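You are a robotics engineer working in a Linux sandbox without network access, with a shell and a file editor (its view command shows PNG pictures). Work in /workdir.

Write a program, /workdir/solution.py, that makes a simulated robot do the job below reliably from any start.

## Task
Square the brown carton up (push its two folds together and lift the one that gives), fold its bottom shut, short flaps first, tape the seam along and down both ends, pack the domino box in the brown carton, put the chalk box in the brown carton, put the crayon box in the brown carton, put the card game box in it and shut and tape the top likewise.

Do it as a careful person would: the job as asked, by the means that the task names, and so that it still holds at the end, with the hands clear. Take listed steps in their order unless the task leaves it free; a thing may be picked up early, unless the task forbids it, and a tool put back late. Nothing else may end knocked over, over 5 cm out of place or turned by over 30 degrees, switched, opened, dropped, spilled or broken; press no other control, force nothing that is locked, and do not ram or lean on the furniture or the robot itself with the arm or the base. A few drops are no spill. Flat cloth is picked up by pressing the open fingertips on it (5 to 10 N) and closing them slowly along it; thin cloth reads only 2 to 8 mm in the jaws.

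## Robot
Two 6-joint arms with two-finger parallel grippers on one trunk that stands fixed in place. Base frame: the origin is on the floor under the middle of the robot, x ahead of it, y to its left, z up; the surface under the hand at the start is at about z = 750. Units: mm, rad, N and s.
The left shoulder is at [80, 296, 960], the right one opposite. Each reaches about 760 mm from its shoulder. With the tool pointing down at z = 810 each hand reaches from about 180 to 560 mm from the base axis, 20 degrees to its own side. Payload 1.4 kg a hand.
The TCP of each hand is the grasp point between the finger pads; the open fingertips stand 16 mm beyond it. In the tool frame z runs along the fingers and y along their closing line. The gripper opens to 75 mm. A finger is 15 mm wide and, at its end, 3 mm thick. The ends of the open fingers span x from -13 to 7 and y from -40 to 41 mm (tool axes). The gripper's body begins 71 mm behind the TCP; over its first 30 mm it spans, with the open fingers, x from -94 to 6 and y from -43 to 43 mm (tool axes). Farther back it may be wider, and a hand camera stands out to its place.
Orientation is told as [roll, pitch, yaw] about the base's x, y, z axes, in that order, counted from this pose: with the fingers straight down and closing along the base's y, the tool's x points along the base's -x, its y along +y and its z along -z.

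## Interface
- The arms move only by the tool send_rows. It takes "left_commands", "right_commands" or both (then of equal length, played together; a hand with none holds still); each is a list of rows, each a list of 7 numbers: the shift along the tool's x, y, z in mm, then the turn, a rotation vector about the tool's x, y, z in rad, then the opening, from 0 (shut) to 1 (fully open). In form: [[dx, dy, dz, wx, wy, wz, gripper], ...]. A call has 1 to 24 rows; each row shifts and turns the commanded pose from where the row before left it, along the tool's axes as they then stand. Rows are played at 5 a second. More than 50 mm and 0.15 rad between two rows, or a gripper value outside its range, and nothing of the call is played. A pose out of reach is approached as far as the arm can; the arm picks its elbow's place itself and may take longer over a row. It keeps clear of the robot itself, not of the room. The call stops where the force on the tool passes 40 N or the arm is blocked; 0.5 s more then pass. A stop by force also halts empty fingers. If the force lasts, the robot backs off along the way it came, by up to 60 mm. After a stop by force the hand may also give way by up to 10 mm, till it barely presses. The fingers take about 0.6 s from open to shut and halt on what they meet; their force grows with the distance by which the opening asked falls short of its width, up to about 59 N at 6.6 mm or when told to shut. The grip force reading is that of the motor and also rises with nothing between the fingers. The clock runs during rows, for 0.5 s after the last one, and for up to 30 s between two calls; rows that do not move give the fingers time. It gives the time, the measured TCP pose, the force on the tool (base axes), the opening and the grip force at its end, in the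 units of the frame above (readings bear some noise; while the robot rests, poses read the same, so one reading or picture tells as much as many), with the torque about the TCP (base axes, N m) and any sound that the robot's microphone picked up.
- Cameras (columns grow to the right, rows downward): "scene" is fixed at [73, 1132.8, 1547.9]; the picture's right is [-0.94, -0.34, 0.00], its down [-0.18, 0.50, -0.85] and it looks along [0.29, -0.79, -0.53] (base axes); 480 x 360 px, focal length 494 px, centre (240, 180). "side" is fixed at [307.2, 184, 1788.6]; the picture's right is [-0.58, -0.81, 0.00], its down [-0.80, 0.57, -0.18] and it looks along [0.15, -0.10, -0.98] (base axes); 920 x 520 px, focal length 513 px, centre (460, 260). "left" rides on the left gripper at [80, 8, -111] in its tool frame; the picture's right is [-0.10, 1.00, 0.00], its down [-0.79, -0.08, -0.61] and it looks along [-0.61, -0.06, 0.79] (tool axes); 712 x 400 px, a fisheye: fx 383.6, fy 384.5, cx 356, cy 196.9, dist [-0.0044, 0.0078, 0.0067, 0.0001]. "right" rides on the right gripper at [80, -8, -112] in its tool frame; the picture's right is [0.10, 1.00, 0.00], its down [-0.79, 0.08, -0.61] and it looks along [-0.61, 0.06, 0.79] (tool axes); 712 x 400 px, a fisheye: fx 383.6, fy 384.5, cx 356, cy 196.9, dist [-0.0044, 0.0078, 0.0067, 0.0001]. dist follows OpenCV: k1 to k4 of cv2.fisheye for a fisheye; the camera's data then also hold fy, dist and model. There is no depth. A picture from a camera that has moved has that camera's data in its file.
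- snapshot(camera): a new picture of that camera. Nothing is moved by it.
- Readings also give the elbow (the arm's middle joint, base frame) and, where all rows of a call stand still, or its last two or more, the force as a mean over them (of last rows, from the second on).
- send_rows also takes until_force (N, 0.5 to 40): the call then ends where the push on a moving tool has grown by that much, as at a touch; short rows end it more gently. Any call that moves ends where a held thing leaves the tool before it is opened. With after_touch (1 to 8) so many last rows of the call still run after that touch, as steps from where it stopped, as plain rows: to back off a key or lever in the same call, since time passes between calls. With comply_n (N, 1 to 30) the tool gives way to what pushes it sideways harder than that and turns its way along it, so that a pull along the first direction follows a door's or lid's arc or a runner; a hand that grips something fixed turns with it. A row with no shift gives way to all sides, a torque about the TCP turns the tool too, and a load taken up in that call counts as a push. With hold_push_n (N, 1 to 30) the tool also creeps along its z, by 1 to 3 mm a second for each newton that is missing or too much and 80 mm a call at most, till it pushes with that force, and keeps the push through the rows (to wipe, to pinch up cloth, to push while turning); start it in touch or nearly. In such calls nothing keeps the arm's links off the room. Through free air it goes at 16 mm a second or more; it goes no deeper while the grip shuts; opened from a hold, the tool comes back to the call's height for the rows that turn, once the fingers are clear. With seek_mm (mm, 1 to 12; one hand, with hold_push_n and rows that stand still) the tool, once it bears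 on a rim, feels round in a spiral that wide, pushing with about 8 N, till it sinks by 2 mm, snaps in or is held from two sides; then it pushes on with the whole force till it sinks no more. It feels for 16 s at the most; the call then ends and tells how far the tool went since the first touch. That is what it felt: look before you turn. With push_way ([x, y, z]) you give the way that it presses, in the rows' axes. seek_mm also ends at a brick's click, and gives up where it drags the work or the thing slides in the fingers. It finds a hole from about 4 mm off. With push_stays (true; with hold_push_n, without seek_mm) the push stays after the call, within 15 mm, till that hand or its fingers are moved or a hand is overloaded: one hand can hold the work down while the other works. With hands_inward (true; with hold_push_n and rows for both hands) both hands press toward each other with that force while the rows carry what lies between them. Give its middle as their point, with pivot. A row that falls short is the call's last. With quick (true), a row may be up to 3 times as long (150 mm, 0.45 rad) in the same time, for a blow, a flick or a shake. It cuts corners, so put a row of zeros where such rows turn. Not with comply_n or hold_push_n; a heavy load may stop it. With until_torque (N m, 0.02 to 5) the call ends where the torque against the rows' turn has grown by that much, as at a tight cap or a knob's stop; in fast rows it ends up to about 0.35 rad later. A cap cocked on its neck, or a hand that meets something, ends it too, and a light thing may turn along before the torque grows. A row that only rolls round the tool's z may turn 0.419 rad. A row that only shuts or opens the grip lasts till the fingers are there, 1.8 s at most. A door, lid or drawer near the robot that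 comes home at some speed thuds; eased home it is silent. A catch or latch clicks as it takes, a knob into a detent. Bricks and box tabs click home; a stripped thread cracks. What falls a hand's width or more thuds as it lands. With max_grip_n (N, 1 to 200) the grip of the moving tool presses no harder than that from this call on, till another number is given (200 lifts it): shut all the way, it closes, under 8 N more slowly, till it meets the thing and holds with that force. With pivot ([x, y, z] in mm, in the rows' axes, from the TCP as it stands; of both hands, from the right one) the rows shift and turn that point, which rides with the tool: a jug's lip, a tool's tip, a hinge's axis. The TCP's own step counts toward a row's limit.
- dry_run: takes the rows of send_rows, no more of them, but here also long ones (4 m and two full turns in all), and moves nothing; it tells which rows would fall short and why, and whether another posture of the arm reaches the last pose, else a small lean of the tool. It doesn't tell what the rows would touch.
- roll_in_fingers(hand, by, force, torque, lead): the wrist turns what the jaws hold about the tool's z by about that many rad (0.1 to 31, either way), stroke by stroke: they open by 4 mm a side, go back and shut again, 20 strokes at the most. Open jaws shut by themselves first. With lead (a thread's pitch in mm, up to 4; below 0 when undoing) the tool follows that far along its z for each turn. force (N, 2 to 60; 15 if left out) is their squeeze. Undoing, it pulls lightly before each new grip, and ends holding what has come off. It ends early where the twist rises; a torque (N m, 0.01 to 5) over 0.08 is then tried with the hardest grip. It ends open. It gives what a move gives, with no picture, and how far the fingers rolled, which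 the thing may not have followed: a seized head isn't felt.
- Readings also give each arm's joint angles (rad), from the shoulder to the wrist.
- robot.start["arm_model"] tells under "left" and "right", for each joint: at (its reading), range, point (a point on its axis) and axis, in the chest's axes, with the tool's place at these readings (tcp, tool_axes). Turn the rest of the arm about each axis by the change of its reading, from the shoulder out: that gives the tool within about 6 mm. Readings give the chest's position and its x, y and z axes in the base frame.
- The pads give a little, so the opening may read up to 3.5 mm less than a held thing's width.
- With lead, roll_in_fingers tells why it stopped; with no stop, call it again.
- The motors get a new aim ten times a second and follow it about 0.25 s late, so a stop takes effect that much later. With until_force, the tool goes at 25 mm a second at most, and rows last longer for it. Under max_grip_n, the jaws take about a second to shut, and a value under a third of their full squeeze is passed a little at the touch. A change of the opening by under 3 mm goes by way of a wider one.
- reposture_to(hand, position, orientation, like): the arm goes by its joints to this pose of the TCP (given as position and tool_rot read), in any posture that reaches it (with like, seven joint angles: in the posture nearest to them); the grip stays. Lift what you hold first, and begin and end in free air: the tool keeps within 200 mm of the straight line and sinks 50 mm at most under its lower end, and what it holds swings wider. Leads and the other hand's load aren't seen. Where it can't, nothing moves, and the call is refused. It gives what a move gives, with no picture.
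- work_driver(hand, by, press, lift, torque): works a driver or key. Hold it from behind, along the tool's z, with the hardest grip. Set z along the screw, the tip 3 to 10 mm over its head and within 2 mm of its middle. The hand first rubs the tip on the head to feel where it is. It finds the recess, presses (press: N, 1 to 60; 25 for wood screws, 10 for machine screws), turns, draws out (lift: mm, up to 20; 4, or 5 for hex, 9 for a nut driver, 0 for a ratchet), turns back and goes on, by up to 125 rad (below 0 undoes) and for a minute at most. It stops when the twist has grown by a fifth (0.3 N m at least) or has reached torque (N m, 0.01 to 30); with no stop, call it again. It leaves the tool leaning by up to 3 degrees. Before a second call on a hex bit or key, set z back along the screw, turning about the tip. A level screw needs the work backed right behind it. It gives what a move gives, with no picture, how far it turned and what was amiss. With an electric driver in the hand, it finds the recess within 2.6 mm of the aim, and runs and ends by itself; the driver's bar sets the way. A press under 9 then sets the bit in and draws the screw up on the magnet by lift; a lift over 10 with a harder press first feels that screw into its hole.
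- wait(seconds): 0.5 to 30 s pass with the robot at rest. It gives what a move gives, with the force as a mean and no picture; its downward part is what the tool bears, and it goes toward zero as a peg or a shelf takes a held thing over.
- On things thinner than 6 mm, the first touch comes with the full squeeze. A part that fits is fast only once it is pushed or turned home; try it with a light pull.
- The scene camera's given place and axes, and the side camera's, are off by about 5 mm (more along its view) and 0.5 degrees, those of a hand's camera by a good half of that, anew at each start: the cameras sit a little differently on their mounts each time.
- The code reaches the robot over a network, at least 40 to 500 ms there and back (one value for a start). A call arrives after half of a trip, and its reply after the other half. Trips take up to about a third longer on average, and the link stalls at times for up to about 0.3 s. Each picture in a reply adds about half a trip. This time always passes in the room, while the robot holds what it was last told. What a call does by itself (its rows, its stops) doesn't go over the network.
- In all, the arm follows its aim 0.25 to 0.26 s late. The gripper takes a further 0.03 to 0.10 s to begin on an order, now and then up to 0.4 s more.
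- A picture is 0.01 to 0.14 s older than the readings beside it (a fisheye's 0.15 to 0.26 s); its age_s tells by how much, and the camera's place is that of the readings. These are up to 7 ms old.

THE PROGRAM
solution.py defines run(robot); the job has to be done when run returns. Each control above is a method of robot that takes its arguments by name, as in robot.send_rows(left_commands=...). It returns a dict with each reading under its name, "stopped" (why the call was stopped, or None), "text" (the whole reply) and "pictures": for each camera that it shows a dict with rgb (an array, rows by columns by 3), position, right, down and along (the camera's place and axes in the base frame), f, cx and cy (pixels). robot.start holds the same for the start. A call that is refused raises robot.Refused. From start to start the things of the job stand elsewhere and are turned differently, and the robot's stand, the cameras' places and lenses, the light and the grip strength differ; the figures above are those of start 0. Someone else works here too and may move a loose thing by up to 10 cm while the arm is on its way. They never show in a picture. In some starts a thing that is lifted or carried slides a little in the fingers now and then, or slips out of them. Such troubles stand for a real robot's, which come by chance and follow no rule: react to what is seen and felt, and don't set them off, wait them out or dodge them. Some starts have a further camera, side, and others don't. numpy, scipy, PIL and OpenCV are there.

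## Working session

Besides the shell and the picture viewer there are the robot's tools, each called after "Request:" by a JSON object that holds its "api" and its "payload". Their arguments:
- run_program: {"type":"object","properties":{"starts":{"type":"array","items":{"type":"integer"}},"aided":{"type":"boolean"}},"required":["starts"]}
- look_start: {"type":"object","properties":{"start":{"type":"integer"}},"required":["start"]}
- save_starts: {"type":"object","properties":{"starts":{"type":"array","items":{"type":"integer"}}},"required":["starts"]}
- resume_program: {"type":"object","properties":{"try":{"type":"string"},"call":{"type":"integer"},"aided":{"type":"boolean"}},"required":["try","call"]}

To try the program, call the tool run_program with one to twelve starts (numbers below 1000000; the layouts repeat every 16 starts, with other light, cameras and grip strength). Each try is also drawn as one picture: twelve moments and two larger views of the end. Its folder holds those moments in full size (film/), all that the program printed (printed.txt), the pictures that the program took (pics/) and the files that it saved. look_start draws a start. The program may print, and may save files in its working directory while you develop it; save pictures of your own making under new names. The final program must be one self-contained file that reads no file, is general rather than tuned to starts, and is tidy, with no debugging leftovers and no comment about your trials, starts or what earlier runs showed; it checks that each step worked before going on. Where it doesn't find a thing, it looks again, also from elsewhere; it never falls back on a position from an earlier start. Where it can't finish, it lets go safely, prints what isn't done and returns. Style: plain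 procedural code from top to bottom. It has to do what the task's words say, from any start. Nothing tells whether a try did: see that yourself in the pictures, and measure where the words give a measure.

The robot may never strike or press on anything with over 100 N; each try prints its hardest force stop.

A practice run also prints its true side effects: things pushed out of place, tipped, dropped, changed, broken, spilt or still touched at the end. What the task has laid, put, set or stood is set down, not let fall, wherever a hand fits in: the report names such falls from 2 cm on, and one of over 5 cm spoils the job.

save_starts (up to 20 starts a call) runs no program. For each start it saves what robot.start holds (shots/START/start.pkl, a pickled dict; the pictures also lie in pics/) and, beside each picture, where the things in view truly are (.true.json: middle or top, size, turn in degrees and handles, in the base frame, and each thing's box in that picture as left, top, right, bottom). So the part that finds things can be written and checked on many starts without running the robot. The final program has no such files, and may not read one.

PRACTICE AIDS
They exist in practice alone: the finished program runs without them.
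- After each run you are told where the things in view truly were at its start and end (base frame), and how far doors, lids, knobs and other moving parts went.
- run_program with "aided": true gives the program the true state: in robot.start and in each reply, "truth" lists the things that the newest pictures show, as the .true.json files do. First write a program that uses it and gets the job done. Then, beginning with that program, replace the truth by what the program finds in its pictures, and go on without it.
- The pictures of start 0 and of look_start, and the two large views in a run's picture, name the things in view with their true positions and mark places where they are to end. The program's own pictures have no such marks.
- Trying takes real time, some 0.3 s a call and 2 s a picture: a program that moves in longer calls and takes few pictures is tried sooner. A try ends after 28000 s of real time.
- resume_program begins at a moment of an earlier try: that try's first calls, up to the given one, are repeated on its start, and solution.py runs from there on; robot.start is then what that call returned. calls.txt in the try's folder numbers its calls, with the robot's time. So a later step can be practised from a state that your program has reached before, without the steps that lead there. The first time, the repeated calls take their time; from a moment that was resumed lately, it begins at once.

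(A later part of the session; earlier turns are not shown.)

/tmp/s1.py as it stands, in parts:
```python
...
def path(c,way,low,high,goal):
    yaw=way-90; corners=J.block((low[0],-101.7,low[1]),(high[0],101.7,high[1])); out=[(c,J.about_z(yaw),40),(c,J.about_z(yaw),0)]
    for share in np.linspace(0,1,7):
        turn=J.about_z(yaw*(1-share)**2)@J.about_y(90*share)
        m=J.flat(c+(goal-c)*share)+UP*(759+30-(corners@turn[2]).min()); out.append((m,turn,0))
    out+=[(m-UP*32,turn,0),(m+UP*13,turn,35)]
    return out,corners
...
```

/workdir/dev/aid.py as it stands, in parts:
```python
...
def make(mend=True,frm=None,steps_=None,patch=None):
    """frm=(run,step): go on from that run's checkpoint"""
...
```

```bash
cd /workdir; cat dev/aid.py dev/w.py dev/ed.py dev/v2.py dev/build.py; ls runs | tail -15; ls runs/061* | head -30
```

```text
"""dev wrapper: builds the job from src/, adds logging, checkpoints, and checks vision against the truth"""
import sys,pickle,os,types,time,copy
sys.path.insert(0,'/workdir/dev')
import numpy as np, cv2, lib, steps
from kin import *
cv2.setNumThreads(1)
np.set_printoptions(precision=1,suppress=True,linewidth=200)
FILES=('a_motion.py','b_vision.py','c_steps.py')
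def build(vision=True):
    J=types.ModuleType('job')
    for f in FILES: exec(compile(open(f'/workdir/src/{f}').read(),f,'exec'),J.__dict__)
    return J
class Spy:
    def __init__(s,r,n=0): s.r=r; s.start=r.start; s.n=n; s.last=r.start; s.truth={}; s.pics=[]; s.cur={}; s.fresh={}; s.shots={}; s.note(r.start)
    def note(s,r):
        if 'left_position' in r: s.last=r
        for t in r.get('truth') or []: s.truth[t['name']]=s.fresh[t['name']]=t
        s.cur={t['name']:t for t in r.get('truth') or []} or s.cur
    def T(s): return s.cur
    @property
    def Refused(s): return getattr(s.r,'Refused',KeyError)
    def __getattr__(s,k):
        def f(**kw):
            try: r=getattr(s.r,k)(**kw)
            finally: s.n+=1
            s.note(r)
            if k=='snapshot': s.shots[kw['camera']]={**{a:b for a,b in r['pictures'][kw['camera']].items() if a!='rgb'},'call':s.n}
            s.hook(k,kw,r)
            return r
        return f
class TT:
    def __init__(s,t): s.t=t
    def T(s): return s.t
def fmt(v,n=0): return ' '.join(f'{x:.{n}f}' for x in v)
def state(spy):
    T=spy.T(); o=steps.cpose(spy) if T else None; g=lambda n:(f"{T['brown carton '+n]['now']:.0f}" if 'brown carton '+n in T else '?')
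    if o is None: return ''
    return f"C {fmt(o[0])} top {o[1][0,0]:.2f} {o[1][1,0]:.2f} {o[1][2,0]:.2f} az {degrees(atan2(o[1][1,1],o[1][0,1]))%180:.0f} th {o[2]:.0f} b "+' '.join(g(k+' bottom flap') for k in('left','right','front','back'))+' t '+' '.join(g(k+' top flap') for k in('left','right','front','back'))
def callers(depth=1):
    f=sys._getframe(depth); names=[]
    while f:
        if f.f_code.co_filename in FILES[1:] and not f.f_code.co_name.startswith(('<','attempt','look_round')): names.append(f'{f.f_code.co_name}:{f.f_lineno}')
        f=f.f_back
    return names
def true_gun(J,T):
    g=T['red tape gun']; return J.flat(np.array(g['centre'])+Rz(radians(g['yaw']))@V(31,7.5,0)),g['yaw']
def true_carton(J,T,allT):
    """posture and numbers"""
    o=steps.cpose(TT(T)) or steps.cpose(TT(allT)); c,R,th=o
    g=lambda n,end:allT.get(f'brown carton {n} {end} flap',{'now':0})['now']
    a=degrees(atan2(R[1,1],R[0,1]))%180
    if abs(R[2,0])>0.7:
        end='bottom' if R[2,0]<0 else 'top'
        return (J.BOTTOM_UP_Z if R[2,0]<0 else J.UPRIGHT_Z),[*c[:2],a,th,g('front',end),g('left',end),g('back',end),g('right',end)]
    if max(g('front','bottom'),g('back','bottom'))>60: return J.ON_SIDE,[*c[:2],a]
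    return J.LYING,[*(c-R@V(0,-70*cos(radians(th)),70*sin(radians(th))))[:2],a-90,th]
def fake_layer(J,spy):
    W=J.world
    def survey():
        for _ in zip(range(4),J.lookouts()): pass
        import lay; k=int(os.environ['LAY'])%16; W['board']=V(*lay.BOARD[k],0),0.
        T={**lay.truth(k+16),**lay.truth(k)}; T.setdefault('red tape gun',{'centre':[lay.BOARD[k][0]+9,lay.BOARD[k][1]-360,788],'yaw':0})
        for n in J.BOXES: W['boxes'][n]=J.flat(T[n]['centre']),T[n]['yaw']
        W['gun']=true_gun(J,T); t=T['brown carton inside']; y=t['yaw']+90; J.note_carton(J.LYING,[*(np.array(t['top'])+Rz(radians(y))@V(45,0,0))[:2],y,0.])
        rng=np.random.default_rng(int(os.environ['LAY']))
        for h in J.HANDS: W['faults'][h]=J.HAND_FAULTS*rng.normal(size=12)*float(os.environ.get('OFF',0)); J.accept_pose(h,1.)
    def see_carton(p,*others):
        if p==J.LYING: J.note_carton(p,[*W['tube'][0][:2],*W['tube'][1:]])
        else: J.note_carton(p,[*W['carton'][0][:2],W['carton'][1]]+([] if p==J.ON_SIDE else [89,*W['flaps'][p]]))
        return []
    put=J.set_box_down
    def set_box_down(hand,aim):
        f=sys._getframe(1).f_locals; W['boxes'][f['name']]=f['centre'],f['yaw']; put(hand,aim)
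    yes=lambda *a:True
    J.__dict__.update(look=lambda *a:[],survey=survey,see_carton=see_carton,tube_stays=yes,see_box=yes,find_box=yes,see_gun=yes,find_gun=yes,handle_stays=yes,
                      roller_error=lambda v:J.ZERO,colour_share=lambda *a:1.,set_box_down=set_box_down)
def shadow_layer(J,spy,mend):
    W=J.world; O=dict(J.__dict__); out=open('vis.txt','w'); aided=bool(spy.truth)
    def say(what,bad,*t):
        d=W.pop('debug',None); d=str(d) if d is None or isinstance(d,(list,tuple)) else f'{d:.2f}'
        d=__import__('re').sub(r'np.float64|array| ','',__import__('re').sub(r'(\.\d\d)\d+',r'\1',d))
        print(len(spy.pics)-1,f'c{spy.n}','FAIL' if bad else 'ok',what,*t,d[:110],f'cpu{time.process_time()-clock[0]:.0f}',file=out,flush=True); clock[0]=time.process_time()
    clock=[time.process_time()]
    def look(*a):
        spy.fresh={}; spy.shots={}; views=O['look'](*a)
        spy.pics.append(dict(tag='<'.join(n.split(':')[0] for n in callers()[:4]),n=spy.n,pics=spy.shots,truth=dict(spy.fresh),alltruth=dict(spy.truth),world=copy.deepcopy(W),
                             held=copy.deepcopy(J.arms['held']),reply={k:v for k,v in spy.last.items() if k not in('pictures','truth')}))
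        pickle.dump(spy.pics,open('looks.pkl','wb'))
        return views
    def find_board(views):
        ok=O['find_board'](views); say('board',not ok,*( [fmt(W['board'][0][:2],1),fmt([W['board'][1]],1)]+[fmt(W['faults'][h][6:],1)+' |' for h in J.HANDS] if ok else [])); return ok
    def locate_carton(views,postures):
        ok=O['locate_carton'](views,postures); p=W.get('posture')
        got=[] if not ok else [*W['tube'][0][:2],*W['tube'][1:]] if p==J.LYING else [*W['carton'][0][:2],W['carton'][1],*W['flaps'][p]]
        if not aided: say(f'carton {p}',not ok,fmt(got)); return ok
        tp,tn=true_carton(J,spy.fresh,spy.truth); e=[got[0]-tn[0],got[1]-tn[1],J.wrapped(got[2]-tn[2],180)] if ok else [0,0,0]
        bad=not ok or p!=tp or hypot(*e[:2])>13 or abs(e[2])>4
        if ok and p==tp==J.LYING: e.append(got[3]-tn[3]); bad|=abs(e[3])>6
        fl=''
        if ok and p==tp and len(tn)>4:
            fl=f'flaps {fmt(got[3:])} true {fmt(tn[4:])}'; bad|=max(abs(min(got[3+k::2])-min(tn[4+k::2])) for k in(0,1))>14
        say(f'carton {p}'+(f' true {tp}' if p!=tp else ''),bad,'e',fmt(e,1),fl)
        if bad and mend and tp in postures: J.note_carton(tp,tn); return True
        return ok
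    def locate_box(views,name,places):
        ok=O['locate_box'](views,name,places)
        if not aided or name not in spy.truth: say(name,not ok,*([fmt([*W['boxes'][name][0][:2],W['boxes'][name][1]]),W['sizes'][name]] if ok else [])); return ok
        t=spy.truth[name]; true=J.flat(t['centre']),t['yaw']; e=[*(W['boxes'][name][0]-true[0])[:2],J.wrapped(W['boxes'][name][1]-true[1],180)] if ok else [0,0,0]
        flat=t.get('tilt',0)<10; bad=not ok or hypot(*e[:2])>7 or abs(e[2])>7 or flat!=(W['sizes'][name]==J.BOXES[name])
        say(name+' '+callers()[0].split(':')[0],bad,'e',fmt(e,1),'' if flat else f"tilt {t['tilt']}")
        if bad and mend and flat: W['boxes'][name]=true; W['sizes'][name]=J.BOXES[name]; return True
        return ok
    def locate_gun(views,places):
        ok=O['locate_gun'](views,places)
        if not aided or 'red tape gun' not in spy.truth: say('gun',not ok,*([fmt([*W['gun'][0][:2],W['gun'][1]])] if ok else [])); return ok
        true=true_gun(J,spy.truth); e=[*(W['gun'][0]-true[0])[:2],J.wrapped(W['gun'][1]-true[1])] if ok else [0,0,0]; bad=not ok or hypot(*e[:2])>10 or abs(e[2])>5
        say('gun',bad,'e',fmt(e,1))
        if bad and mend: W['gun']=true; return True
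        return ok
    def roller_error(views):
        got=O['roller_error'](views); e=got*0
        if aided: e=got-(lib.true_gun(spy.truth['red tape gun'],J.pose('right')[1]@J.gun_grip(True)[1].T)[0]-J.roller_position())
        say('roller',np.linalg.norm(e)>9,fmt(got,1),'e',fmt(e,1)); return got
    def check(name,truth):
        def f(*a):
            got=O[name](*a); t=truth(*a) if aided else True; say(name,got!=t,got); return t if mend and aided else got
        return f
    def tube_true(): tn=true_carton(J,spy.fresh,spy.truth)[1]; return bool(np.linalg.norm(tn[:2]-W['tube'][0][:2])<15)
    def taped(level): return min(spy.truth[f"brown carton {n} {'bottom' if level==J.BOTTOM_UP_Z else 'top'} flap"]['now'] for n in('front','back'))>80
    def packed(name): return bool(J.gap(J.flat(np.array(spy.truth[name]['centre']))[None],(*W['carton'],(200,140)))<0)
    off=J.back_off
    def back_off():
        say('back_off',True,repr(sys.exc_info()[1])[:150],'<'.join(f'{f.name}:{f.lineno}' for f in __import__('traceback').extract_tb(sys.exc_info()[2])[::-1] if f.filename==FILES[2])[:80]); off()
    J.__dict__.update(look=look,find_board=find_board,locate_carton=locate_carton,locate_box=locate_box,locate_gun=locate_gun,roller_error=roller_error,back_off=back_off,
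        tube_stays=check('tube_stays',tube_true),handle_stays=check('handle_stays',lambda:bool(np.linalg.norm(true_gun(J,spy.truth)[0]-W['gun'][0])<12)),
        is_taped=check('is_taped',taped),is_packed=check('is_packed',packed))
def make(mend=True,frm=None,steps_=None,patch=None):
    """frm=(run,step): go on from that run's checkpoint"""
    def run(robot):
        fake=type(robot).__name__=='Fake2'; J=build(); spy=Spy(robot); J.begin(spy); first=0; marks={}
        fake_layer(J,spy) if fake else shadow_layer(J,spy,mend)
        if frm:
            marks=pickle.load(open(f'/workdir/runs/{frm[0]}/marks.pkl','rb')); m=marks[frm[1]]; first=frm[1]; marks={k:v for k,v in marks.items() if k<first}
            J.world.update(m['world']); J.arms.update(m['arms']); spy.n=m['n']; spy.truth={**m['truth'],**spy.truth}
        if patch: patch(J,spy)
        out=open('trace.txt','w')
        def hook(k,kw,r):
            if fake: return robot.check(J,k,kw)
            if k=='snapshot': return
            names=callers(); hs=[h for h in J.HANDS if h+'_commands' in kw or kw.get('hand')==h]; J.arms['reply']=r
            goal={**{h:J.arms['aim'][h] for h in hs},**{h:w[-1] for h,w in sys._getframe(2).f_locals.get('rows',{}).items()}}
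            s=f"{spy.n} t{r['clock']:.0f} {'REPOSTURE '*(k=='reposture_to')}{'<'.join(names[:2])} "+' '.join(f"{h[0]}[{fmt(J.pose(h)[0]-goal[h][0])} F {fmt(r[h+'_wrist_force'])} w{J.jaw_width(h):.0f}]" for h in hs)+' | '+state(spy)
            g=spy.T().get('red tape gun')
            if g and J.arms['load']['right'] and J.world['carton'] and any(n.startswith('run_tape') for n in names):
                o=steps.cpose(spy); e=J.heading(J.world['carton'][1]); A=np.array([e,np.cross(e,lib.UP),lib.UP])
                if o: s+=' roller '+fmt(A@(lib.true_gun(g,J.pose('right')[1]@J.gun_grip(True)[1].T)[0]-o[0]-lib.UP*52.3))
            for n in list(J.BOXES)+['red tape gun']*(not J.arms['load']['right']):
                if n in spy.T():
                    t=spy.T()[n]
                    if np.abs(np.array(t['centre'])-seen.get(n,0)).max()>1.5: s+=f" {n[:4]} {fmt(t['centre'])} y{t['yaw']:.0f} t{t.get('tilt',0):.0f}"
                    seen[n]=np.array(t['centre'])
            s+=' '+' '.join(l[:150] for l in r['text'].split('\n') if l.startswith(('heard','stopped')) or 'reach' in l)
            print(s,file=out,flush=True)
        seen={}; spy.hook=hook
        def marked(i,step):
            def f():
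                marks[i]=dict(n=spy.n,world=copy.deepcopy(J.world),arms={k:copy.deepcopy(v) for k,v in J.arms.items() if k not in('robot','reply')},truth=copy.deepcopy(spy.truth),reply={k:v for k,v in spy.last.items() if k!='pictures'})
                pickle.dump(marks,open('marks.pkl','wb')); print('STEP',i,'call',spy.n,'t',spy.last['clock'],file=out,flush=True)
                try: step()
                except J.Trouble:
                    if fake: print(''.join(__import__('traceback').format_exc().splitlines(True)[-7:]))
                    raise
            return f
        job=J.JOB+[('end',lambda:None)]
        J.JOB[:]=[(w,marked(i,step if i<(steps_ or 99) else lambda:None)) for i,(w,step) in enumerate(job) if first<=i<=(steps_ or 99)]
        J.begin=lambda r:None
        if fake:
            off=J.back_off
            def back_off(): print('# back_off',repr(sys.exc_info()[1]),[f'{f.name}:{f.lineno}' for f in __import__('traceback').extract_tb(sys.exc_info()[2]) if f.filename==FILES[2]][-2:]); off()
            J.back_off=back_off
        J.run(spy)
        if not fake: print('t',spy.last['clock'],'cpu',round(time.process_time()),'MB',__import__('resource').getrusage(0).ru_maxrss//1024,state(spy))
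    return run
def exp(run_,call,fn,mend=False):
    """go on from a look of an earlier run (resume at the call number of its last snapshot) with fn(J,spy)"""
    def patch(J,spy):
        L=[l for l in pickle.load(open(f'/workdir/runs/{run_}/looks.pkl','rb')) if l['n']<=call][-1]
        J.world.update(L['world']); spy.n=call; spy.truth={**L['alltruth'],**spy.truth}
        J.arms['reply']=spy.last={**L['reply'],**{k:v for k,v in spy.start.items() if k!='pictures'}}; J.arms['cameras']=list(pickle.load(open(f'/workdir/runs/{run_}/looks.pkl','rb'))[0]['pics'])
        for h in J.HANDS: J.accept_pose(h,1.)
        J.arms['astray']=set(J.HANDS)
        def step():
            for h in J.HANDS: J.regain_pose(h)
            fn(J,spy)
        J.JOB[:]=[('exp',step)]
    return make(mend,None,None,patch)
import sys,pickle,copy; sys.path.insert(0,'/workdir/dev')
import aid, numpy as np
def at(run,call):
    """job module with the world of the last look at or before a call"""
    L=[l for l in pickle.load(open(f'/workdir/runs/{run}/looks.pkl','rb')) if l['n']<=call][-1]
    J=aid.build(); J.world.update(copy.deepcopy(L['world'])); J.arms.update(reply=L['reply'],astray=set(),caution=0,sent={},aim={},source={},load={h:None for h in J.HANDS},held=L['held'])
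    for h in J.HANDS: J.accept_pose(h,1.)
    return J,L
class Ed:
    def __init__(s,f): s.f='/workdir/'+f; s.s=open(s.f).read()
    def rep(s,a,b,n=1):
        assert s.s.count(a)>=1,a
        assert n==0 or s.s.count(a)==n,('count',s.s.count(a),a)
        s.s=s.s.replace(a,b)
    def between(s,a,b,new):
        i=s.s.index(a); j=s.s.index(b,i) if b else len(s.s); s.s=s.s[:i]+new+s.s[j:]
    def save(s): open(s.f,'w').write(s.s)
"""vision harness for runs from 053 on"""
import sys,pickle,glob,copy,time,os
sys.path.insert(0,'/workdir/dev')
import numpy as np,cv2,aid,lay,steps,lib
from kin import *
J=aid.build(); W=J.world; UP=J.UP; ZERO=J.ZERO; fmt=aid.fmt
RUNS=sorted(r for r in (f.split('/')[-2] for f in glob.glob('/workdir/runs/*/looks.pkl')) if r>'054')
_c={}
def looks(run):
    if run not in _c:
        _c[run]=pickle.load(open(f'/workdir/runs/{run}/looks.pkl','rb'))
        files=sorted((f for f in glob.glob(f'/workdir/runs/{run}/pics/*.png') if not f.split('/')[-1].startswith('000_')),key=lambda f:int(f.split('/')[-1].split('_')[0]))
        for i,l in enumerate(_c[run]):
            l['run']=run; l['i']=i
            for c,p in l['pics'].items():
                p['file']=files.pop(0) if files else None
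                assert p['file'] is None or p['file'].endswith(c+'.png'),(run,i,c,p['file'])
    return _c[run]
def pic(l,c):
    p=l['pics'][c]; return {**p,'rgb':cv2.imread(p['file'])[...,::-1].copy()}
def enter(l):
    J.arms.update(reply=l['reply'],held=l['held'],load={'left':None,'right':None},cameras=list(l['pics'])); W.clear(); W.update(copy.deepcopy(l['world']))
def views(l,cams=None):
    enter(l); return [J.as_view(c,pic(l,c)) for c in l['pics'] if not cams or c in cams]
def each(tag,runs=None):
    for run in runs or RUNS:
        for l in looks(run):
            if l['tag'].startswith(tag) or ('<'+tag) in l['tag']: yield l
def nm(l): return f"{l['run'][:3]}_{l['run'].split('start')[1]}:{l['i']}"
def get(s):
    a,i=s.split(':'); a=a.split('_'); return looks(f'{a[0]}_start{a[1]}')[int(i)]
def tile(ims,path='/workdir/v/a.png',Wd=1500):
    w=max(i.shape[1] for i in ims); h=max(i.shape[0] for i in ims); n=max(1,min(len(ims),Wd//w)); O=np.zeros((h*((len(ims)+n-1)//n),w*n,3),np.uint8)
    for k,i in enumerate(ims): O[k//n*h:k//n*h+i.shape[0],k%n*w:k%n*w+i.shape[1]]=i
    cv2.imwrite(path,O)
def bgr(l,v): return pic(l,v['name'])['rgb'][...,::-1].copy()
def wire(im,v,faces,col=(255,0,255)):
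    for f in faces:
        for a,b in zip(f,np.roll(f,1,0)):
            uv=J.project(v,np.linspace(a,b,12))
            if np.abs(uv).max()<3000: cv2.polylines(im,[np.round(uv*16).astype(np.int32)],False,col,1,cv2.LINE_AA,4)
    return im
def crop(im,v,p,half=(180,130),zoom=1):
    u=J.project(v,p[None])[0]; M=np.float32([[zoom,0,half[0]-u[0]*zoom],[0,zoom,half[1]-u[1]*zoom]]); return cv2.warpAffine(im,M,(2*half[0],2*half[1]),flags=cv2.INTER_CUBIC)
def tbox(l,n): t=l['alltruth'][n]; return J.flat(t['centre']),t['yaw']
def tcarton(l): return aid.true_carton(J,l['truth'],l['alltruth'])
def err(got,true,per=180): return V(*(got[0]-true[0])[:2],J.wrapped(got[1]-true[1],per))
import re
parts=[open(f'/workdir/src/{f}').read().strip('\n') for f in ('a_motion.py','b_vision.py','c_steps.py')]
s='\n\n\n'.join(parts)+'\n'
s=''.join(l for l in s.splitlines(True) if "world['debug']" not in l)
open('/workdir/solution.py','w').write(s); print(len(s.splitlines()),'lines')
058_start110
058_start111
058_start99
059_start103
060_start103
061_start112
061_start113
061_start114
061_start116
061_start118
061_start119
061_start121
061_start122
061_start123
061_start127
runs/061_start112:
calls.txt
film
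film.png
pics
printed.txt
solution.py

runs/061_start113:
calls.txt
film
film.png
pics
printed.txt
solution.py

runs/061_start114:
calls.txt
film
film.png
pics
printed.txt
solution.py

runs/061_start116:
calls.txt
film
film.png
pics
printed.txt
```

```bash
cd /workdir; for r in runs/061_*; do echo $r $(wc -l < $r/calls.txt) $(tail -1 $r/calls.txt | cut -c1-60) "|" $(cat $r/printed.txt | head -2| cut -c1-100); done; head -30 runs/061_start114/calls.txt | cut -c1-200; nproc; free -g
```

```text
runs/061_start112 656 656 961.1 s snapshot | All steps are done.
runs/061_start113 680 680 967.4 s snapshot | All steps are done.
runs/061_start114 518 518 798.5 s send_rows | Gave up (the tape does not lie as it should). Not done: tape the bottom; turn the carton upright; pa
runs/061_start116 617 617 902.8 s snapshot | All steps are done.
runs/061_start118 652 652 1008.2 s snapshot | All steps are done.
runs/061_start119 589 589 885.9 s snapshot | All steps are done.
runs/061_start121 624 624 1181.1 s snapshot | All steps are done.
runs/061_start122 647 647 1034.8 s snapshot | All steps are done.
runs/061_start123 592 592 864.3 s snapshot | All steps are done.
runs/061_start127 520 520 718.3 s send_rows | Gave up (the chalk box could not be gripped). Not done: pack the chalk box; pack the crayon box; pac
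1 2.3 s send_rows
2 3.4 s wait
3 3.5 s snapshot
4 3.8 s snapshot
5 5.3 s send_rows
6 6.4 s wait
7 6.5 s snapshot
8 6.8 s snapshot
9 8.1 s wait
10 8.2 s snapshot
11 8.5 s snapshot
12 10.9 s send_rows
13 12.0 s wait
14 12.2 s snapshot
15 12.5 s snapshot
16 16.4 s send_rows
17 17.6 s wait
18 17.7 s snapshot
19 18.0 s snapshot
20 29.3 s send_rows
21 30.3 s send_rows
22 31.5 s wait
23 31.6 s snapshot
24 31.9 s snapshot
25 32.1 s snapshot
26 33.5 s send_rows
27 34.4 s send_rows
28 35.2 s send_rows
29 36.3 s wait
30 36.5 s snapshot
2
               total        used        free      shared  buff/cache   available
Mem:               3           0           3           0           0           3
Swap:              0           0           0
```

```bash
cd /workdir; cat src/b_vision.py | sed -n 1,330p
```

```text
# ---------------------------------------------------------------- pictures

def project(view, points):
    """The pixels at which points appear."""
    local = (points - view['position']) @ view['axes']
    aside = np.hypot(local[..., 0], local[..., 1]) + 1e-9
    angle = np.arctan2(aside, local[..., 2])
    if view['dist'] is None:
        radius = np.tan(np.minimum(angle, 1.3))
    else:
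        radius = angle * np.polyval([*view['dist'][::-1], 1], np.minimum(angle, 1.3) ** 2)
    return local[..., :2] * (radius / aside)[..., None] * view['focal'] + view['centre']


def sample(image, pixels):
    """An image's values at pixels; 0 outside it."""
    grid = pixels.reshape(-1, pixels.shape[-2], 2).astype(np.float32)
    values = cv2.remap(image, grid[..., 0], grid[..., 1], cv2.INTER_LINEAR)
    return values.reshape(pixels.shape[:-1] + image.shape[2:])


def robot_parts(camera):
    """Clouds of points, each round a part of the robot that may hide something from a camera."""
    parts = [block((-80, -425, 820), (160, 425, BEAM[3]))] if camera not in HANDS else []
    for hand in HANDS:
        position, tool = pose(hand)
        inner = jaw_width(hand) / 2
        finger = np.vstack([block((-13, inner, 16), (7, inner + 4, 16)), block((-94, inner + 3, -58), (8, inner + 27, -71))])
        pieces = [finger, finger * vec(1, -1, 1), block((-96, -52, -71), (8, 52, -101))]
        if camera != hand:
            pieces += [block((-80, -40, -100), (-5, 40, -270)), block((-140, -36, -125), (-44, 36, -205)),
                       block((0, -18, -100), (100, 18, -138))]
            hinges = arm_chain(hand, arm_joints(hand, position, tool))[2]
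            shoulder, elbow, fore = (point for _, point in hinges[1:4])
            crook = elbow + about(hinges[2][0], -76) @ unit(fore - elbow) * 60
            parts += [np.vstack([point + LINK for point in link]) for link in ((shoulder, elbow), (elbow, crook, fore))]
        parts += [position + piece @ tool.T for piece in pieces]
    return parts


def camera_place(camera, picture):
    """A camera's true position and axes, and how these would change with each of its faults."""
    turn, _, back = np.linalg.svd(np.column_stack([picture[key] for key in ('right', 'down', 'along')]))
    position, turn, joints = vec(*picture['position']), turn @ back, np.zeros((6, 6))
    if camera in HANDS:
        (read, read_tool), (true, tool) = read_pose(camera), pose(camera)
        position, turn = true + tool @ read_tool.T @ (position - read), tool @ read_tool.T @ turn
        hinges = arm_chain(camera, arm_joints(camera, true, tool))[2]
        gauged, _, gauged_hinges = arm_chain(camera, GAUGED_JOINTS)
        joints = np.array([[*np.radians(np.cross(axis, position - point) - np.cross(gauged_axis, gauged - gauged_point)), *axis]
                           for (axis, point), (gauged_axis, gauged_point) in zip(hinges, gauged_hinges)]).T
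    mount = block_diag(turn, turn)
    return shifted_camera(position, turn, mount @ world['faults'][camera][:6]), np.hstack([mount, joints])


def shifted_camera(position, turn, error):
    return position + error[:3], Rotation.from_rotvec(np.radians(error[3:])).as_matrix() @ turn


def corrected(view, error):
    """The view from a camera that is shifted and turned a little from its expected place."""
    position, turn = shifted_camera(*view['expected'], error)
    return {**view, 'error': error, 'position': position, 'axes': turn}


def as_view(camera, picture):
    """A picture with its colours balanced on grey things, and the mask of what the robot leaves in sight."""
    expected, sway = camera_place(camera, picture)
    view = corrected({'name': camera, 'expected': expected, 'sway': sway, 'focal': vec(picture['f'], picture.get('fy', picture['f'])),
                      'centre': vec(picture['cx'], picture['cy']) - 0.5, 'dist': picture.get('dist')}, np.zeros(6))
    rgb = cv2.GaussianBlur(picture['rgb'].astype(np.float32), (0, 0), 0.8) + 4
    grey = rgb[(np.ptp(rgb, axis=2) < 0.22 * rgb.mean(axis=2)) & (abs(rgb.mean(axis=2) - 75) < 45)]
    if len(grey) > 500:
        rgb *= np.median(grey.mean(axis=1, keepdims=True) / grey, axis=0)
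    channels = rgb @ CHANNELS.T.astype(np.float32)
    view['chroma'] = channels[..., 1:] / channels[..., :1]
    light = cv2.GaussianBlur(channels[..., 0], (0, 0), 2)[..., None]
    view['slopes'] = [cv2.Sobel(channels, -1, x, y, scale=1 / 8) / light for x, y in ((1, 0), (0, 1))]
    hidden = np.zeros(rgb.shape[:2], np.uint8)
    for part in robot_parts(camera):
        cloud = (part[:, None] + (part[None] - part[:, None]) * np.linspace(0, 0.5, 4)[:, None, None, None]).reshape(-1, 3)
        rays = cloud - view['position']
        cloud = cloud[rays @ view['axes'][:, 2] > 0.3 * np.linalg.norm(rays, axis=1)]
        if len(cloud) > 2:
            cv2.fillConvexPoly(hidden, cv2.convexHull(project(view, cloud).astype(np.int32)), 1)
    hidden[[0, -1]], hidden[:, [0, -1]] = 1, 1
    view['clear'] = 1 - cv2.dilate(hidden, np.ones((7, 7), np.uint8)).astype(np.float32)
    return view


def look(cameras=CAMERAS):
    """New views from those of the cameras that there are."""
    dwell(0.5)
    return [as_view(camera, arms['robot'].snapshot(camera=camera)['pictures'][camera])
            for camera in cameras if camera in arms['cameras']]


def lookouts(cameras=CAMERAS):
    """Take the hands to one raised place after another, and give the views from each."""
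    for joints in LOOKOUTS:
        aims = {hand: (*arm_chain(hand, joints * SIDE[hand] ** vec(1, 0, 0, 0, 1, 1))[:2], 1., ZERO) for hand in HANDS}
        aims = {hand: aim for hand, aim in aims.items()
                if not len(arms['held'][hand]) and distance_to_block(hand_points(hand, *aim[:2]), *world['bulk']).min() > 30}
        if aims:
            swing(**aims)
            yield look(cameras)


def look_round(found, complaint):
    """Look from here, and then from elsewhere, until something is found in the views; gives these views."""
    for views in chain([look()], lookouts()):
        if found(views):
            return views
    raise Trouble(complaint)


def likeness(view, colour):
    """For each pixel, from 0 to 1, how well it has a colour."""
    hue, tolerance, weakest = COLOURS[colour]
    strength = np.linalg.norm(view['chroma'], axis=2)
    miss = abs(wrapped(np.degrees(np.arctan2(view['chroma'][..., 1], view['chroma'][..., 0])) - hue))
    return np.clip((strength - weakest) / 0.04 + 0.5, 0, 1) * np.clip((tolerance - miss) / 8 + 0.5, 0, 1)


# ---------------------------------------------------------------- fitting shapes to pictures
# A shape is an array of faces, each a parallelogram given by its four corners.

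def placed(faces, x, y, yaw):
    return vec(x, y, 0) + faces @ about_z(yaw).T


def walls(ring, low, high):
    """Upright faces between the (x, y) points of a line."""
    return np.array([[(*a, low), (*b, low), (*b, high), (*a, high)] for a, b in zip(ring, ring[1:])], float)


def cuboid(low, high):
    ring = [(low[0], low[1]), (high[0], low[1]), (high[0], high[1]), (low[0], high[1])]
    return np.vstack([walls(ring + ring[:1], low[2], high[2]), [[(*corner, z) for corner in ring] for z in (high[2], low[2])]])


def disc(centre, radius):
    rim = [centre + heading(angle) * radius for angle in range(0, 360, 20)]
    return np.array([[rim[k - 1], rim[k], rim[k + 8], rim[k + 9]] for k in range(9)])


def spread_over(faces, spacing):
    """Points all over a shape."""
    points = []
    for a, b, _, d in faces:
        u, v = ((np.arange(count) + 0.5) / count for count in (int(np.linalg.norm(end - a) / spacing) + 1 for end in (b, d)))
        points.append((a + u[:, None, None] * (b - a) + v[:, None] * (d - a)).reshape(-1, 3))
    return np.vstack(points)


def lead_of(faces, origin, points):
    """How far before each point a shape cuts the line of sight to it; -inf where the line misses."""
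    corner, a, b = faces[:, 0], faces[:, 1] - faces[:, 0], faces[:, 3] - faces[:, 0]
    normal = np.cross(a, b)
    rays = points - origin
    share = ((corner - origin) * normal).sum(axis=1) / (rays @ normal.T + 1e-9)
    hits = origin + share[..., None] * rays[:, None] - corner
    scale = (normal ** 2).sum(axis=1, keepdims=True)
    inside = [abs((hits * dual / scale).sum(axis=2) - 0.5) < 0.5 for dual in (np.cross(b, normal), np.cross(normal, a))]
    return np.where(inside[0] & inside[1] & (share > 0), 1 - share, -np.inf).max(axis=1) * np.linalg.norm(rays, axis=1)


def edge_marks(faces, spacing):
    """Marks along a shape's edges, each as the numbers of the edge's two corners and a share of the way."""
    corners, done, marks = faces.reshape(-1, 3), set(), []
    for first in range(len(corners)):
        second = first - first % 4 + (first + 1) % 4
        middle = tuple(np.round(corners[first] + corners[second]))
        count = int(np.linalg.norm(corners[second] - corners[first]) / spacing + 0.7) * (middle not in done)
        done.add(middle)
        marks += [(first, second, (k + 0.5) / count) for k in range(count)]
    return np.array(marks)


def marked(faces, marks):
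    """The points at marks, and the ways along their edges."""
    a, b = (faces.reshape(-1, 3)[marks[:, k].astype(int)] for k in (0, 1))
    return a + (b - a) * marks[:, 2:], (b - a) / np.linalg.norm(b - a, axis=1, keepdims=True)


def match_edges(view, faces, marks, colour, reach, screen):
    """Look within reach across a shape's visible edges for the edges in a picture.

    Gives the marks in sight, and for each the pixel found, the picture's normal in mm a pixel, and how clear the edge is.
    """
    points, ways = marked(faces, marks)
    across = np.cross(ways, points - view['position'])
    slant = np.linalg.norm(across, axis=1) / np.linalg.norm(points - view['position'], axis=1)
    across /= np.linalg.norm(across, axis=1, keepdims=True) + 1e-9
    sides = [np.isfinite(lead_of(faces, view['position'], points + across * step)) * 1. for step in (2, -2)]
    inward = sides[0] - sides[1]
    pixels = project(view, points)
    seen = (lead_of(screen, view['position'], points) < 5) & (sample(view['clear'], pixels) > 0.9) & (slant > 0.25)
    if colour in EDGE_HUES:
        seen &= inward != 0
    if not seen.any():
        return marks[seen], np.zeros((0, 2)), np.zeros((0, 2)), np.zeros(0)
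    points, ways, across, inward, pixels = (part[seen] for part in (points, ways, across, inward, pixels))
    along = project(view, points + ways) - pixels
    normal = along[:, ::-1] * vec(1, -1) / np.linalg.norm(along, axis=1, keepdims=True)
    scale = ((project(view, points + across) - pixels) * normal).sum(axis=1, keepdims=True)
    offsets = np.linspace(-reach, reach, 21 + 2 * reach)
    probes = pixels[:, None] + (normal * scale)[:, None] * offsets[:, None]
    slope = sum(sample(view['slopes'][k], probes + along[:, None] * step) * (normal * np.sign(scale))[:, None, k, None]
                for k in (0, 1) for step in (-3, 0, 3)) / 3
    if colour in EDGE_HUES:
        strength = slope[..., 1:] @ heading(EDGE_HUES[colour])[:2] * inward[:, None]
    else:
        strength = np.hypot(slope[..., 0] * 0.3, slope[..., 1])
    strength = strength * sample(view['clear'], probes)
    peaks = np.pad((strength[:, 1:-1] >= strength[:, :-2]) & (strength[:, 1:-1] >= strength[:, 2:]), ((0, 0), (1, 1)))
    clearness = np.maximum(0, 1 - 0.006 / np.maximum(strength, 1e-6)) * peaks
    best = np.arange(len(points)), (clearness * np.exp(-(offsets / reach) ** 2 / 2)).argmax(axis=1)
    return marks[seen], probes[best], normal / scale, clearness[best]


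def fit(views, parts, guess, spread, reaches, screen=NO_SHAPE, faults=None):
    """Adjust some numbers, and the cameras' places, until shapes lie on their edges in the pictures.

    parts(numbers) gives (shape, colour, spacing of marks) for each thing, and spread tells how far the guess may be off.
    Each column of faults is a further way in which the cameras may be off together.
    Gives the numbers, the share of the last thing's edges that were found, and the amount of each fault.
    """
    count = len(guess)
    prior = np.concatenate([guess, np.zeros(6 * len(views))])
    state = np.concatenate([guess] + [view['error'] for view in views])
    freedom = np.diag(np.concatenate([spread] + [HAND_JITTER if view['name'] in HANDS else FIXED_JITTER for view in views]))
    if faults is not None:
        freedom = np.hstack([freedom, np.pad(faults, ((count, 0), (0, 0)))])
    marks = [edge_marks(faces, spacing) for faces, _, spacing in parts(guess)]

    def misses(things, camera, matches):
        return np.concatenate([((project(camera, marked(faces, found[0])[0]) - found[1]) * found[2]).sum(axis=1)
                               for (faces, _, _), found in zip(things, matches)])

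    for reach in reaches:
        things, nudged = parts(state[:count]), [parts(state[:count] + nudge) for nudge in np.eye(count) * 0.01]
        solid = np.vstack([faces for faces, _, _ in things] + [screen])
        miss, clearness, last, by_numbers, by_camera = [], [], [], [], []
        for view in views:
            matches = [match_edges(view, faces, spots, colour, reach, solid) for (faces, colour, _), spots in zip(things, marks)]
            miss.append(misses(things, view, matches))
            clearness += [found[3] for found in matches]
            last += [np.full(len(found[3]), found is matches[-1]) for found in matches]
            by_numbers.append(np.reshape([misses(other, view, matches) - miss[-1] for other in nudged], (count, len(miss[-1]))).T)
            by_camera.append(np.transpose([misses(things, corrected(view, view['error'] + nudge), matches) - miss[-1]
                                           for nudge in np.eye(6) * 0.01]))
        slopes = np.hstack([np.vstack(by_numbers), block_diag(*by_camera)]) / 0.01
        miss, clearness, last = np.concatenate(miss), np.concatenate(clearness), np.concatenate(last)
        at_prior, pulls = miss - slopes @ (state - prior), slopes @ freedom
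        for width in np.linspace(0.6, 0.2, 6) * max(reach, 6):
            weighted = pulls.T * clearness / (1 + (miss / width) ** 2) ** 2 / 16
            amounts = -np.linalg.solve(weighted @ pulls + np.eye(len(weighted)), weighted @ at_prior)
            miss = at_prior + pulls @ amounts
        state = prior + freedom @ amounts
        views[:] = [corrected(view, error) for view, error in zip(views, state[count:].reshape(-1, 6))]
    return state[:count], (last & (clearness > 0.3) & (abs(miss) < 2.5)).sum() / (last.sum() + 10), amounts[len(state):]


def search(views, maps, points, weights, xs, ys, yaws):
    """The score, place and yaw, out of a grid, at which points fall best on the views' maps."""
    places = np.array([(x, y, 0) for x in xs for y in ys])
    best = (-np.inf,)
    for yaw in yaws:
        cloud = places[:, None] + points @ about_z(yaw).T
        scores = sum(sample(image * view['clear'], project(view, cloud)) @ weights for view, image in zip(views, maps))
        best = max(best, (scores.max() / abs(weights).sum(), *places[scores.argmax(), :2], yaw))
    return best


def around(middle, reach, step):
    return middle + np.arange(-reach, reach + 1, step)


# ---------------------------------------------------------------- the board

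def mat_faces(room=0.):
    x, y = np.array(BOARD_SIZE) / 2 - 12.5 + room
    return np.array([[(x, y, BOARD_TOP), (-x, y, BOARD_TOP), (-x, -y, BOARD_TOP), (x, -y, BOARD_TOP)]])


def mat_part():
    centre, yaw = world['board']
    return placed(mat_faces(), *centre[:2], yaw), 'mat', 20


def find_board(views):
    """Find the dark mat in its wooden frame, and from its edges in all the views the faults of cameras and joints."""
    rings = [marked(mat_faces(room), edge_marks(mat_faces(), 50))[0] for room in (-22, 22)]
    maps = [cv2.blur(1 - 2 * np.clip((view['chroma'][..., 0] - 0.03) / 0.05, 0, 1), (5, 5)) for view in views]
    _, *place = search(views, maps, np.vstack(rings), np.repeat([1., -1.], len(rings[0])),
                       around(450, 160, 10), around(0, 240, 10), around(0, 12, 3))
    spreads = {camera: HAND_FAULTS if camera in HANDS else FIXED_FAULTS for camera in CAMERAS}
    faults = np.vstack([np.hstack([view['sway'] * spreads[camera] * (camera == view['name']) for camera in CAMERAS]) for view in views])
    (x, y, yaw), support, amounts = fit(views, lambda place: [(placed(mat_faces(), *place), 'mat', 16)], place, (30, 30, 5),
                                        (60, 45, 30, 20, 12, 8, 5, 4), faults=faults)
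    if support < 0.45:
        return False
    world['board'] = vec(x, y, 0), yaw
    for camera, amount in zip(CAMERAS, amounts.reshape(-1, 12)):
        world['faults'][camera] = world['faults'][camera] + amount * spreads[camera]
    views[:] = [corrected({**view, 'expected': (view['position'], view['axes'])}, np.zeros(6)) for view in views]
    world['debug'] = support
    return True


def on_whole_board(step):
    centre = world['board'][0]
    return around(centre[0], BOARD_SIZE[0] / 2 + 20, step), around(centre[1], BOARD_SIZE[1] / 2 + 20, step)


def near(centre, reach, step):
    return around(centre[0], reach, step), around(centre[1], reach, step)


# ---------------------------------------------------------------- boxes and tape gun

def box_faces(length, width, height):
    return cuboid((-length / 2, -width / 2, BOARD_TOP), (length / 2, width / 2, BOARD_TOP + height))


def gun_faces():
    """The red parts, and the tape, in the gun's axes."""
    hub = GUN_HUB + vec(6, 1, 0)
    roll = [(hub + heading(angle) * 54)[:2] for angle in range(0, 361, 20)]
```

```bash
cd /workdir; cat > solution.py <<'E'
import sys; sys.path.insert(0,'/workdir/dev')
import aid
run=aid.make(False,steps_=8)
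E
```

```text
(no output)
```

Request:
{"api": "run_program", "payload": {"starts": [114,127], "aided": true}}

```text
start 114: the program ran to its end; ended at 526 s after 347 calls; force stops 0; side effects: none; picture: runs/062_start114/film.png
truly, at the start (base frame, mm): brown carton middle [490.0, 80.0, 761.0], turned -90.0 degrees; domino box middle [629.0, 297.0, 777.0], turned 171.0 degrees; brown carton inside top [445.0, 80.0, 832.0], turned -90.0 degrees; chalk box middle [423.0, -220.0, 774.0], turned 179.0 degrees; crayon box middle [482.0, 348.0, 773.0], turned 139.0 degrees; card game box middle [535.0, -225.0, 771.0], turned 5.0 degrees; brown carton left bottom flap middle [408.0, 110.0, 767.0], turned to 0.0 degrees (shut 90.0, open 0.0); brown carton front bottom flap middle [404.0, 80.0, 761.0], turned to 0.0 degrees (shut 90.0, open 0.0); base tier left door middle [436.0, 487.0, 871.0], turned to 0.0 degrees (shut 0.0, open 150.0); brown carton left wall middle [490.0, 110.0, 767.0], turned to 2.0 degrees (shut 90.0, open 0.0); red tape gun middle [499.0, -350.0, 788.0], turned 0.0 degrees; base tier front snap bead middle [545.0, 489.0, 967.0], slid to 0.0 (shut 0.0, open 4.0); brown carton left top flap middle [572.0, 110.0, 767.0], turned to 0.0 degrees (shut 90.0, open 0.0); black work board middle [490.0, 10.0, 754.0], turned -90.0 degrees; base tier door frame middle [545.0, 487.0, 846.0], turned to 90.0 degrees (shut 0.0, open 90.0); brown carton front top flap middle [576.0, 80.0, 761.0], turned to 0.0 degrees (shut 90.0, open 0.0)
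truly, at the end (base frame, mm): brown carton middle [448.0, -69.0, 862.0], turned 7.0 degrees; domino box middle [629.0, 297.0, 777.0], turned 171.0 degrees; brown carton inside top [524.0, -104.0, 866.0], turned 7.0 degrees; chalk box middle [352.0, -298.0, 774.0], turned -179.0 degrees; crayon box middle [482.0, 357.0, 773.0], turned 180.0 degrees; card game box middle [568.0, -229.0, 771.0], turned -90.0 degrees; brown carton left wall middle [514.0, -60.0, 964.0], turned to 87.2 degrees (shut 90.0, open 0.0); brown carton left top flap middle [504.0, 21.0, 964.0], turned to 0.0 degrees (shut 90.0, open 0.0); brown carton left bottom flap middle [520.0, -108.0, 929.0], turned to 88.6 degrees (shut 90.0, open 0.0); brown carton front top flap middle [438.0, 17.0, 862.0], turned to 1.1 degrees (shut 90.0, open 0.0); brown carton front bottom flap middle [484.0, -138.0, 864.0], turned to 50.5 degrees (shut 90.0, open 0.0); brown carton back bottom flap middle [571.0, -126.0, 861.0], turned to 52.6 degrees (shut 90.0, open 0.0); brown carton right bottom flap middle [530.0, -106.0, 796.0], turned to 88.7 degrees (shut 90.0, open 0.0); brown carton back top flap middle [579.0, 35.0, 863.0], turned to 1.4 degrees (shut 90.0, open 0.0); brown carton back wall middle [590.0, -51.0, 863.0], turned to 92.8 degrees (shut 90.0, open 0.0); black work board middle [490.0, 10.0, 754.0], turned -90.0 degrees
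truly, parts that move: brown carton left bottom flap turns from 90 (shut) to 0 (open) degrees: 0 at the start, 0 to 140.9 on the way, 88.6 at the end; brown carton front bottom flap turns from 90 (shut) to 0 (open) degrees: 0 at the start, 0 to 90.3 on the way, 50.5 at the end; base tier left door turns from 0 (shut) to 150 (open) degrees: 0 at the start, 0 to 0 on the way, 0 at the end; brown carton left wall turns from 90 (shut) to 0 (open) degrees: 2 at the start, 2 to 135 on the way, 87.2 at the end; base tier front snap bead slides from 0 (shut) to 4 (open) mm: 0 at the start, 0 to 0 on the way, 0 at the end; brown carton left top flap turns from 90 (shut) to 0 (open) degrees: 0 at the start, 0 to 0 on the way, 0 at the end; base tier door frame turns from 0 (shut) to 90 (open) degrees: 90 at the start, 90 to 90 on the way, 90 at the end; brown carton front top flap turns from 90 (shut) to 0 (open) degrees: 0 at the start, 0 to 4.9 on the way, 1.1 at the end
Gave up (the carton is not to be seen as it should stand). Not done: tape the bottom; turn the carton upright; pack the domino box; pack the chalk box; pack the crayon box
t 526.0 cpu 57 MB 304 C 519 -60 862 top -0.12 0.99 0.00 az 8 th 87 b 89 89 50 53 t 0 ? 1 1

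start 127: the program ran to its end; ended at 712 s after 504 calls; force stops 0; side effects: none; picture: runs/062_start127/film.png
truly, at the start (base frame, mm): brown carton middle [390.0, 30.0, 761.0], turned -90.0 degrees; domino box middle [478.0, 226.0, 777.0], turned -77.0 degrees; brown carton inside top [345.0, 30.0, 832.0], turned -90.0 degrees; chalk box middle [213.0, -34.0, 774.0], turned -99.0 degrees; crayon box middle [359.0, 306.0, 773.0], turned 55.0 degrees; card game box middle [435.0, -275.0, 771.0], turned 5.0 degrees; brown carton back bottom flap middle [304.0, -110.0, 770.0], turned to 0.0 degrees (shut 90.0, open 0.0); brown carton back wall middle [390.0, -110.0, 770.0], turned to 178.0 degrees (shut 90.0, open 0.0); black work board middle [390.0, -40.0, 754.0], turned -90.0 degrees; base tier left door middle [336.0, 437.0, 871.0], turned to 0.0 degrees (shut 0.0, open 150.0); base tier front snap bead middle [445.0, 439.0, 967.0], slid to 0.0 (shut 0.0, open 4.0); brown carton front bottom flap middle [304.0, 30.0, 761.0], turned to 0.0 degrees (shut 90.0, open 0.0); brown carton back top flap middle [476.0, -110.0, 770.0], turned to 0.0 degrees (shut 90.0, open 0.0); brown carton left bottom flap middle [308.0, 60.0, 767.0], turned to 0.0 degrees (shut 90.0, open 0.0); brown carton left wall middle [390.0, 60.0, 767.0], turned to 2.0 degrees (shut 90.0, open 0.0); base tier door frame middle [445.0, 437.0, 846.0], turned to 90.0 degrees (shut 0.0, open 90.0)
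truly, at the end (base frame, mm): brown carton middle [476.0, 16.0, 811.0], turned -91.0 degrees; domino box middle [403.0, 75.0, 784.0], turned 1.0 degrees; brown carton inside top [404.0, 17.0, 767.0], turned -91.0 degrees; chalk box middle [234.0, -231.0, 774.0], turned 105.0 degrees; crayon box middle [359.0, 306.0, 773.0], turned 55.0 degrees; card game box middle [531.0, -258.0, 771.0], turned 60.0 degrees; brown carton back top flap middle [333.0, 15.0, 898.0], turned to 0.9 degrees (shut 90.0, open 0.0); brown carton left top flap middle [405.0, 118.0, 894.0], turned to 0.1 degrees (shut 90.0, open 0.0); brown carton right top flap middle [403.0, -86.0, 894.0], turned to -0.0 degrees (shut 90.0, open 0.0); brown carton back wall middle [332.0, 15.0, 811.0], turned to 91.3 degrees (shut 90.0, open 0.0); brown carton left wall middle [405.0, 118.0, 811.0], turned to 88.7 degrees (shut 90.0, open 0.0); brown carton right wall middle [402.0, -86.0, 811.0], turned to 88.7 degrees (shut 90.0, open 0.0); brown carton front top flap middle [475.0, 16.0, 898.0], turned to 0.9 degrees (shut 90.0, open 0.0); brown carton left bottom flap middle [406.0, 82.0, 765.0], turned to 89.9 degrees (shut 90.0, open 0.0); brown carton right bottom flap middle [402.0, -50.0, 765.0], turned to 89.9 degrees (shut 90.0, open 0.0); base tier left door middle [336.0, 437.0, 871.0], turned to 0.0 degrees (shut 0.0, open 150.0)
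truly, parts that move: brown carton back bottom flap turns from 90 (shut) to 0 (open) degrees: 0 at the start, -0.8 to 90.3 on the way, 90 at the end; brown carton back wall turns from 90 (shut) to 0 (open) degrees: 178 at the start, 45 to 178 on the way, 91.3 at the end; base tier left door turns from 0 (shut) to 150 (open) degrees: 0 at the start, 0 to 0 on the way, 0 at the end; base tier front snap bead slides from 0 (shut) to 4 (open) mm: 0 at the start, 0 to 0 on the way, 0 at the end; brown carton front bottom flap turns from 90 (shut) to 0 (open) degrees: 0 at the start, 0 to 90.4 on the way, 90.2 at the end; brown carton back top flap turns from 90 (shut) to 0 (open) degrees: 0 at the start, -1.8 to 0.9 on the way, 0.9 at the end; brown carton left bottom flap turns from 90 (shut) to 0 (open) degrees: 0 at the start, 0 to 141.6 on the way, 89.9 at the end; brown carton left wall turns from 90 (shut) to 0 (open) degrees: 2 at the start, 2 to 135 on the way, 88.7 at the end
Gave up (the chalk box could not be gripped). Not done: pack the chalk box; pack the crayon box
t 711.8 cpu 55 MB 302 C 404 16 812 top 0.00 -0.00 1.00 az 89 th 89 b 90 90 ? ? t 0 -0 1 1
```

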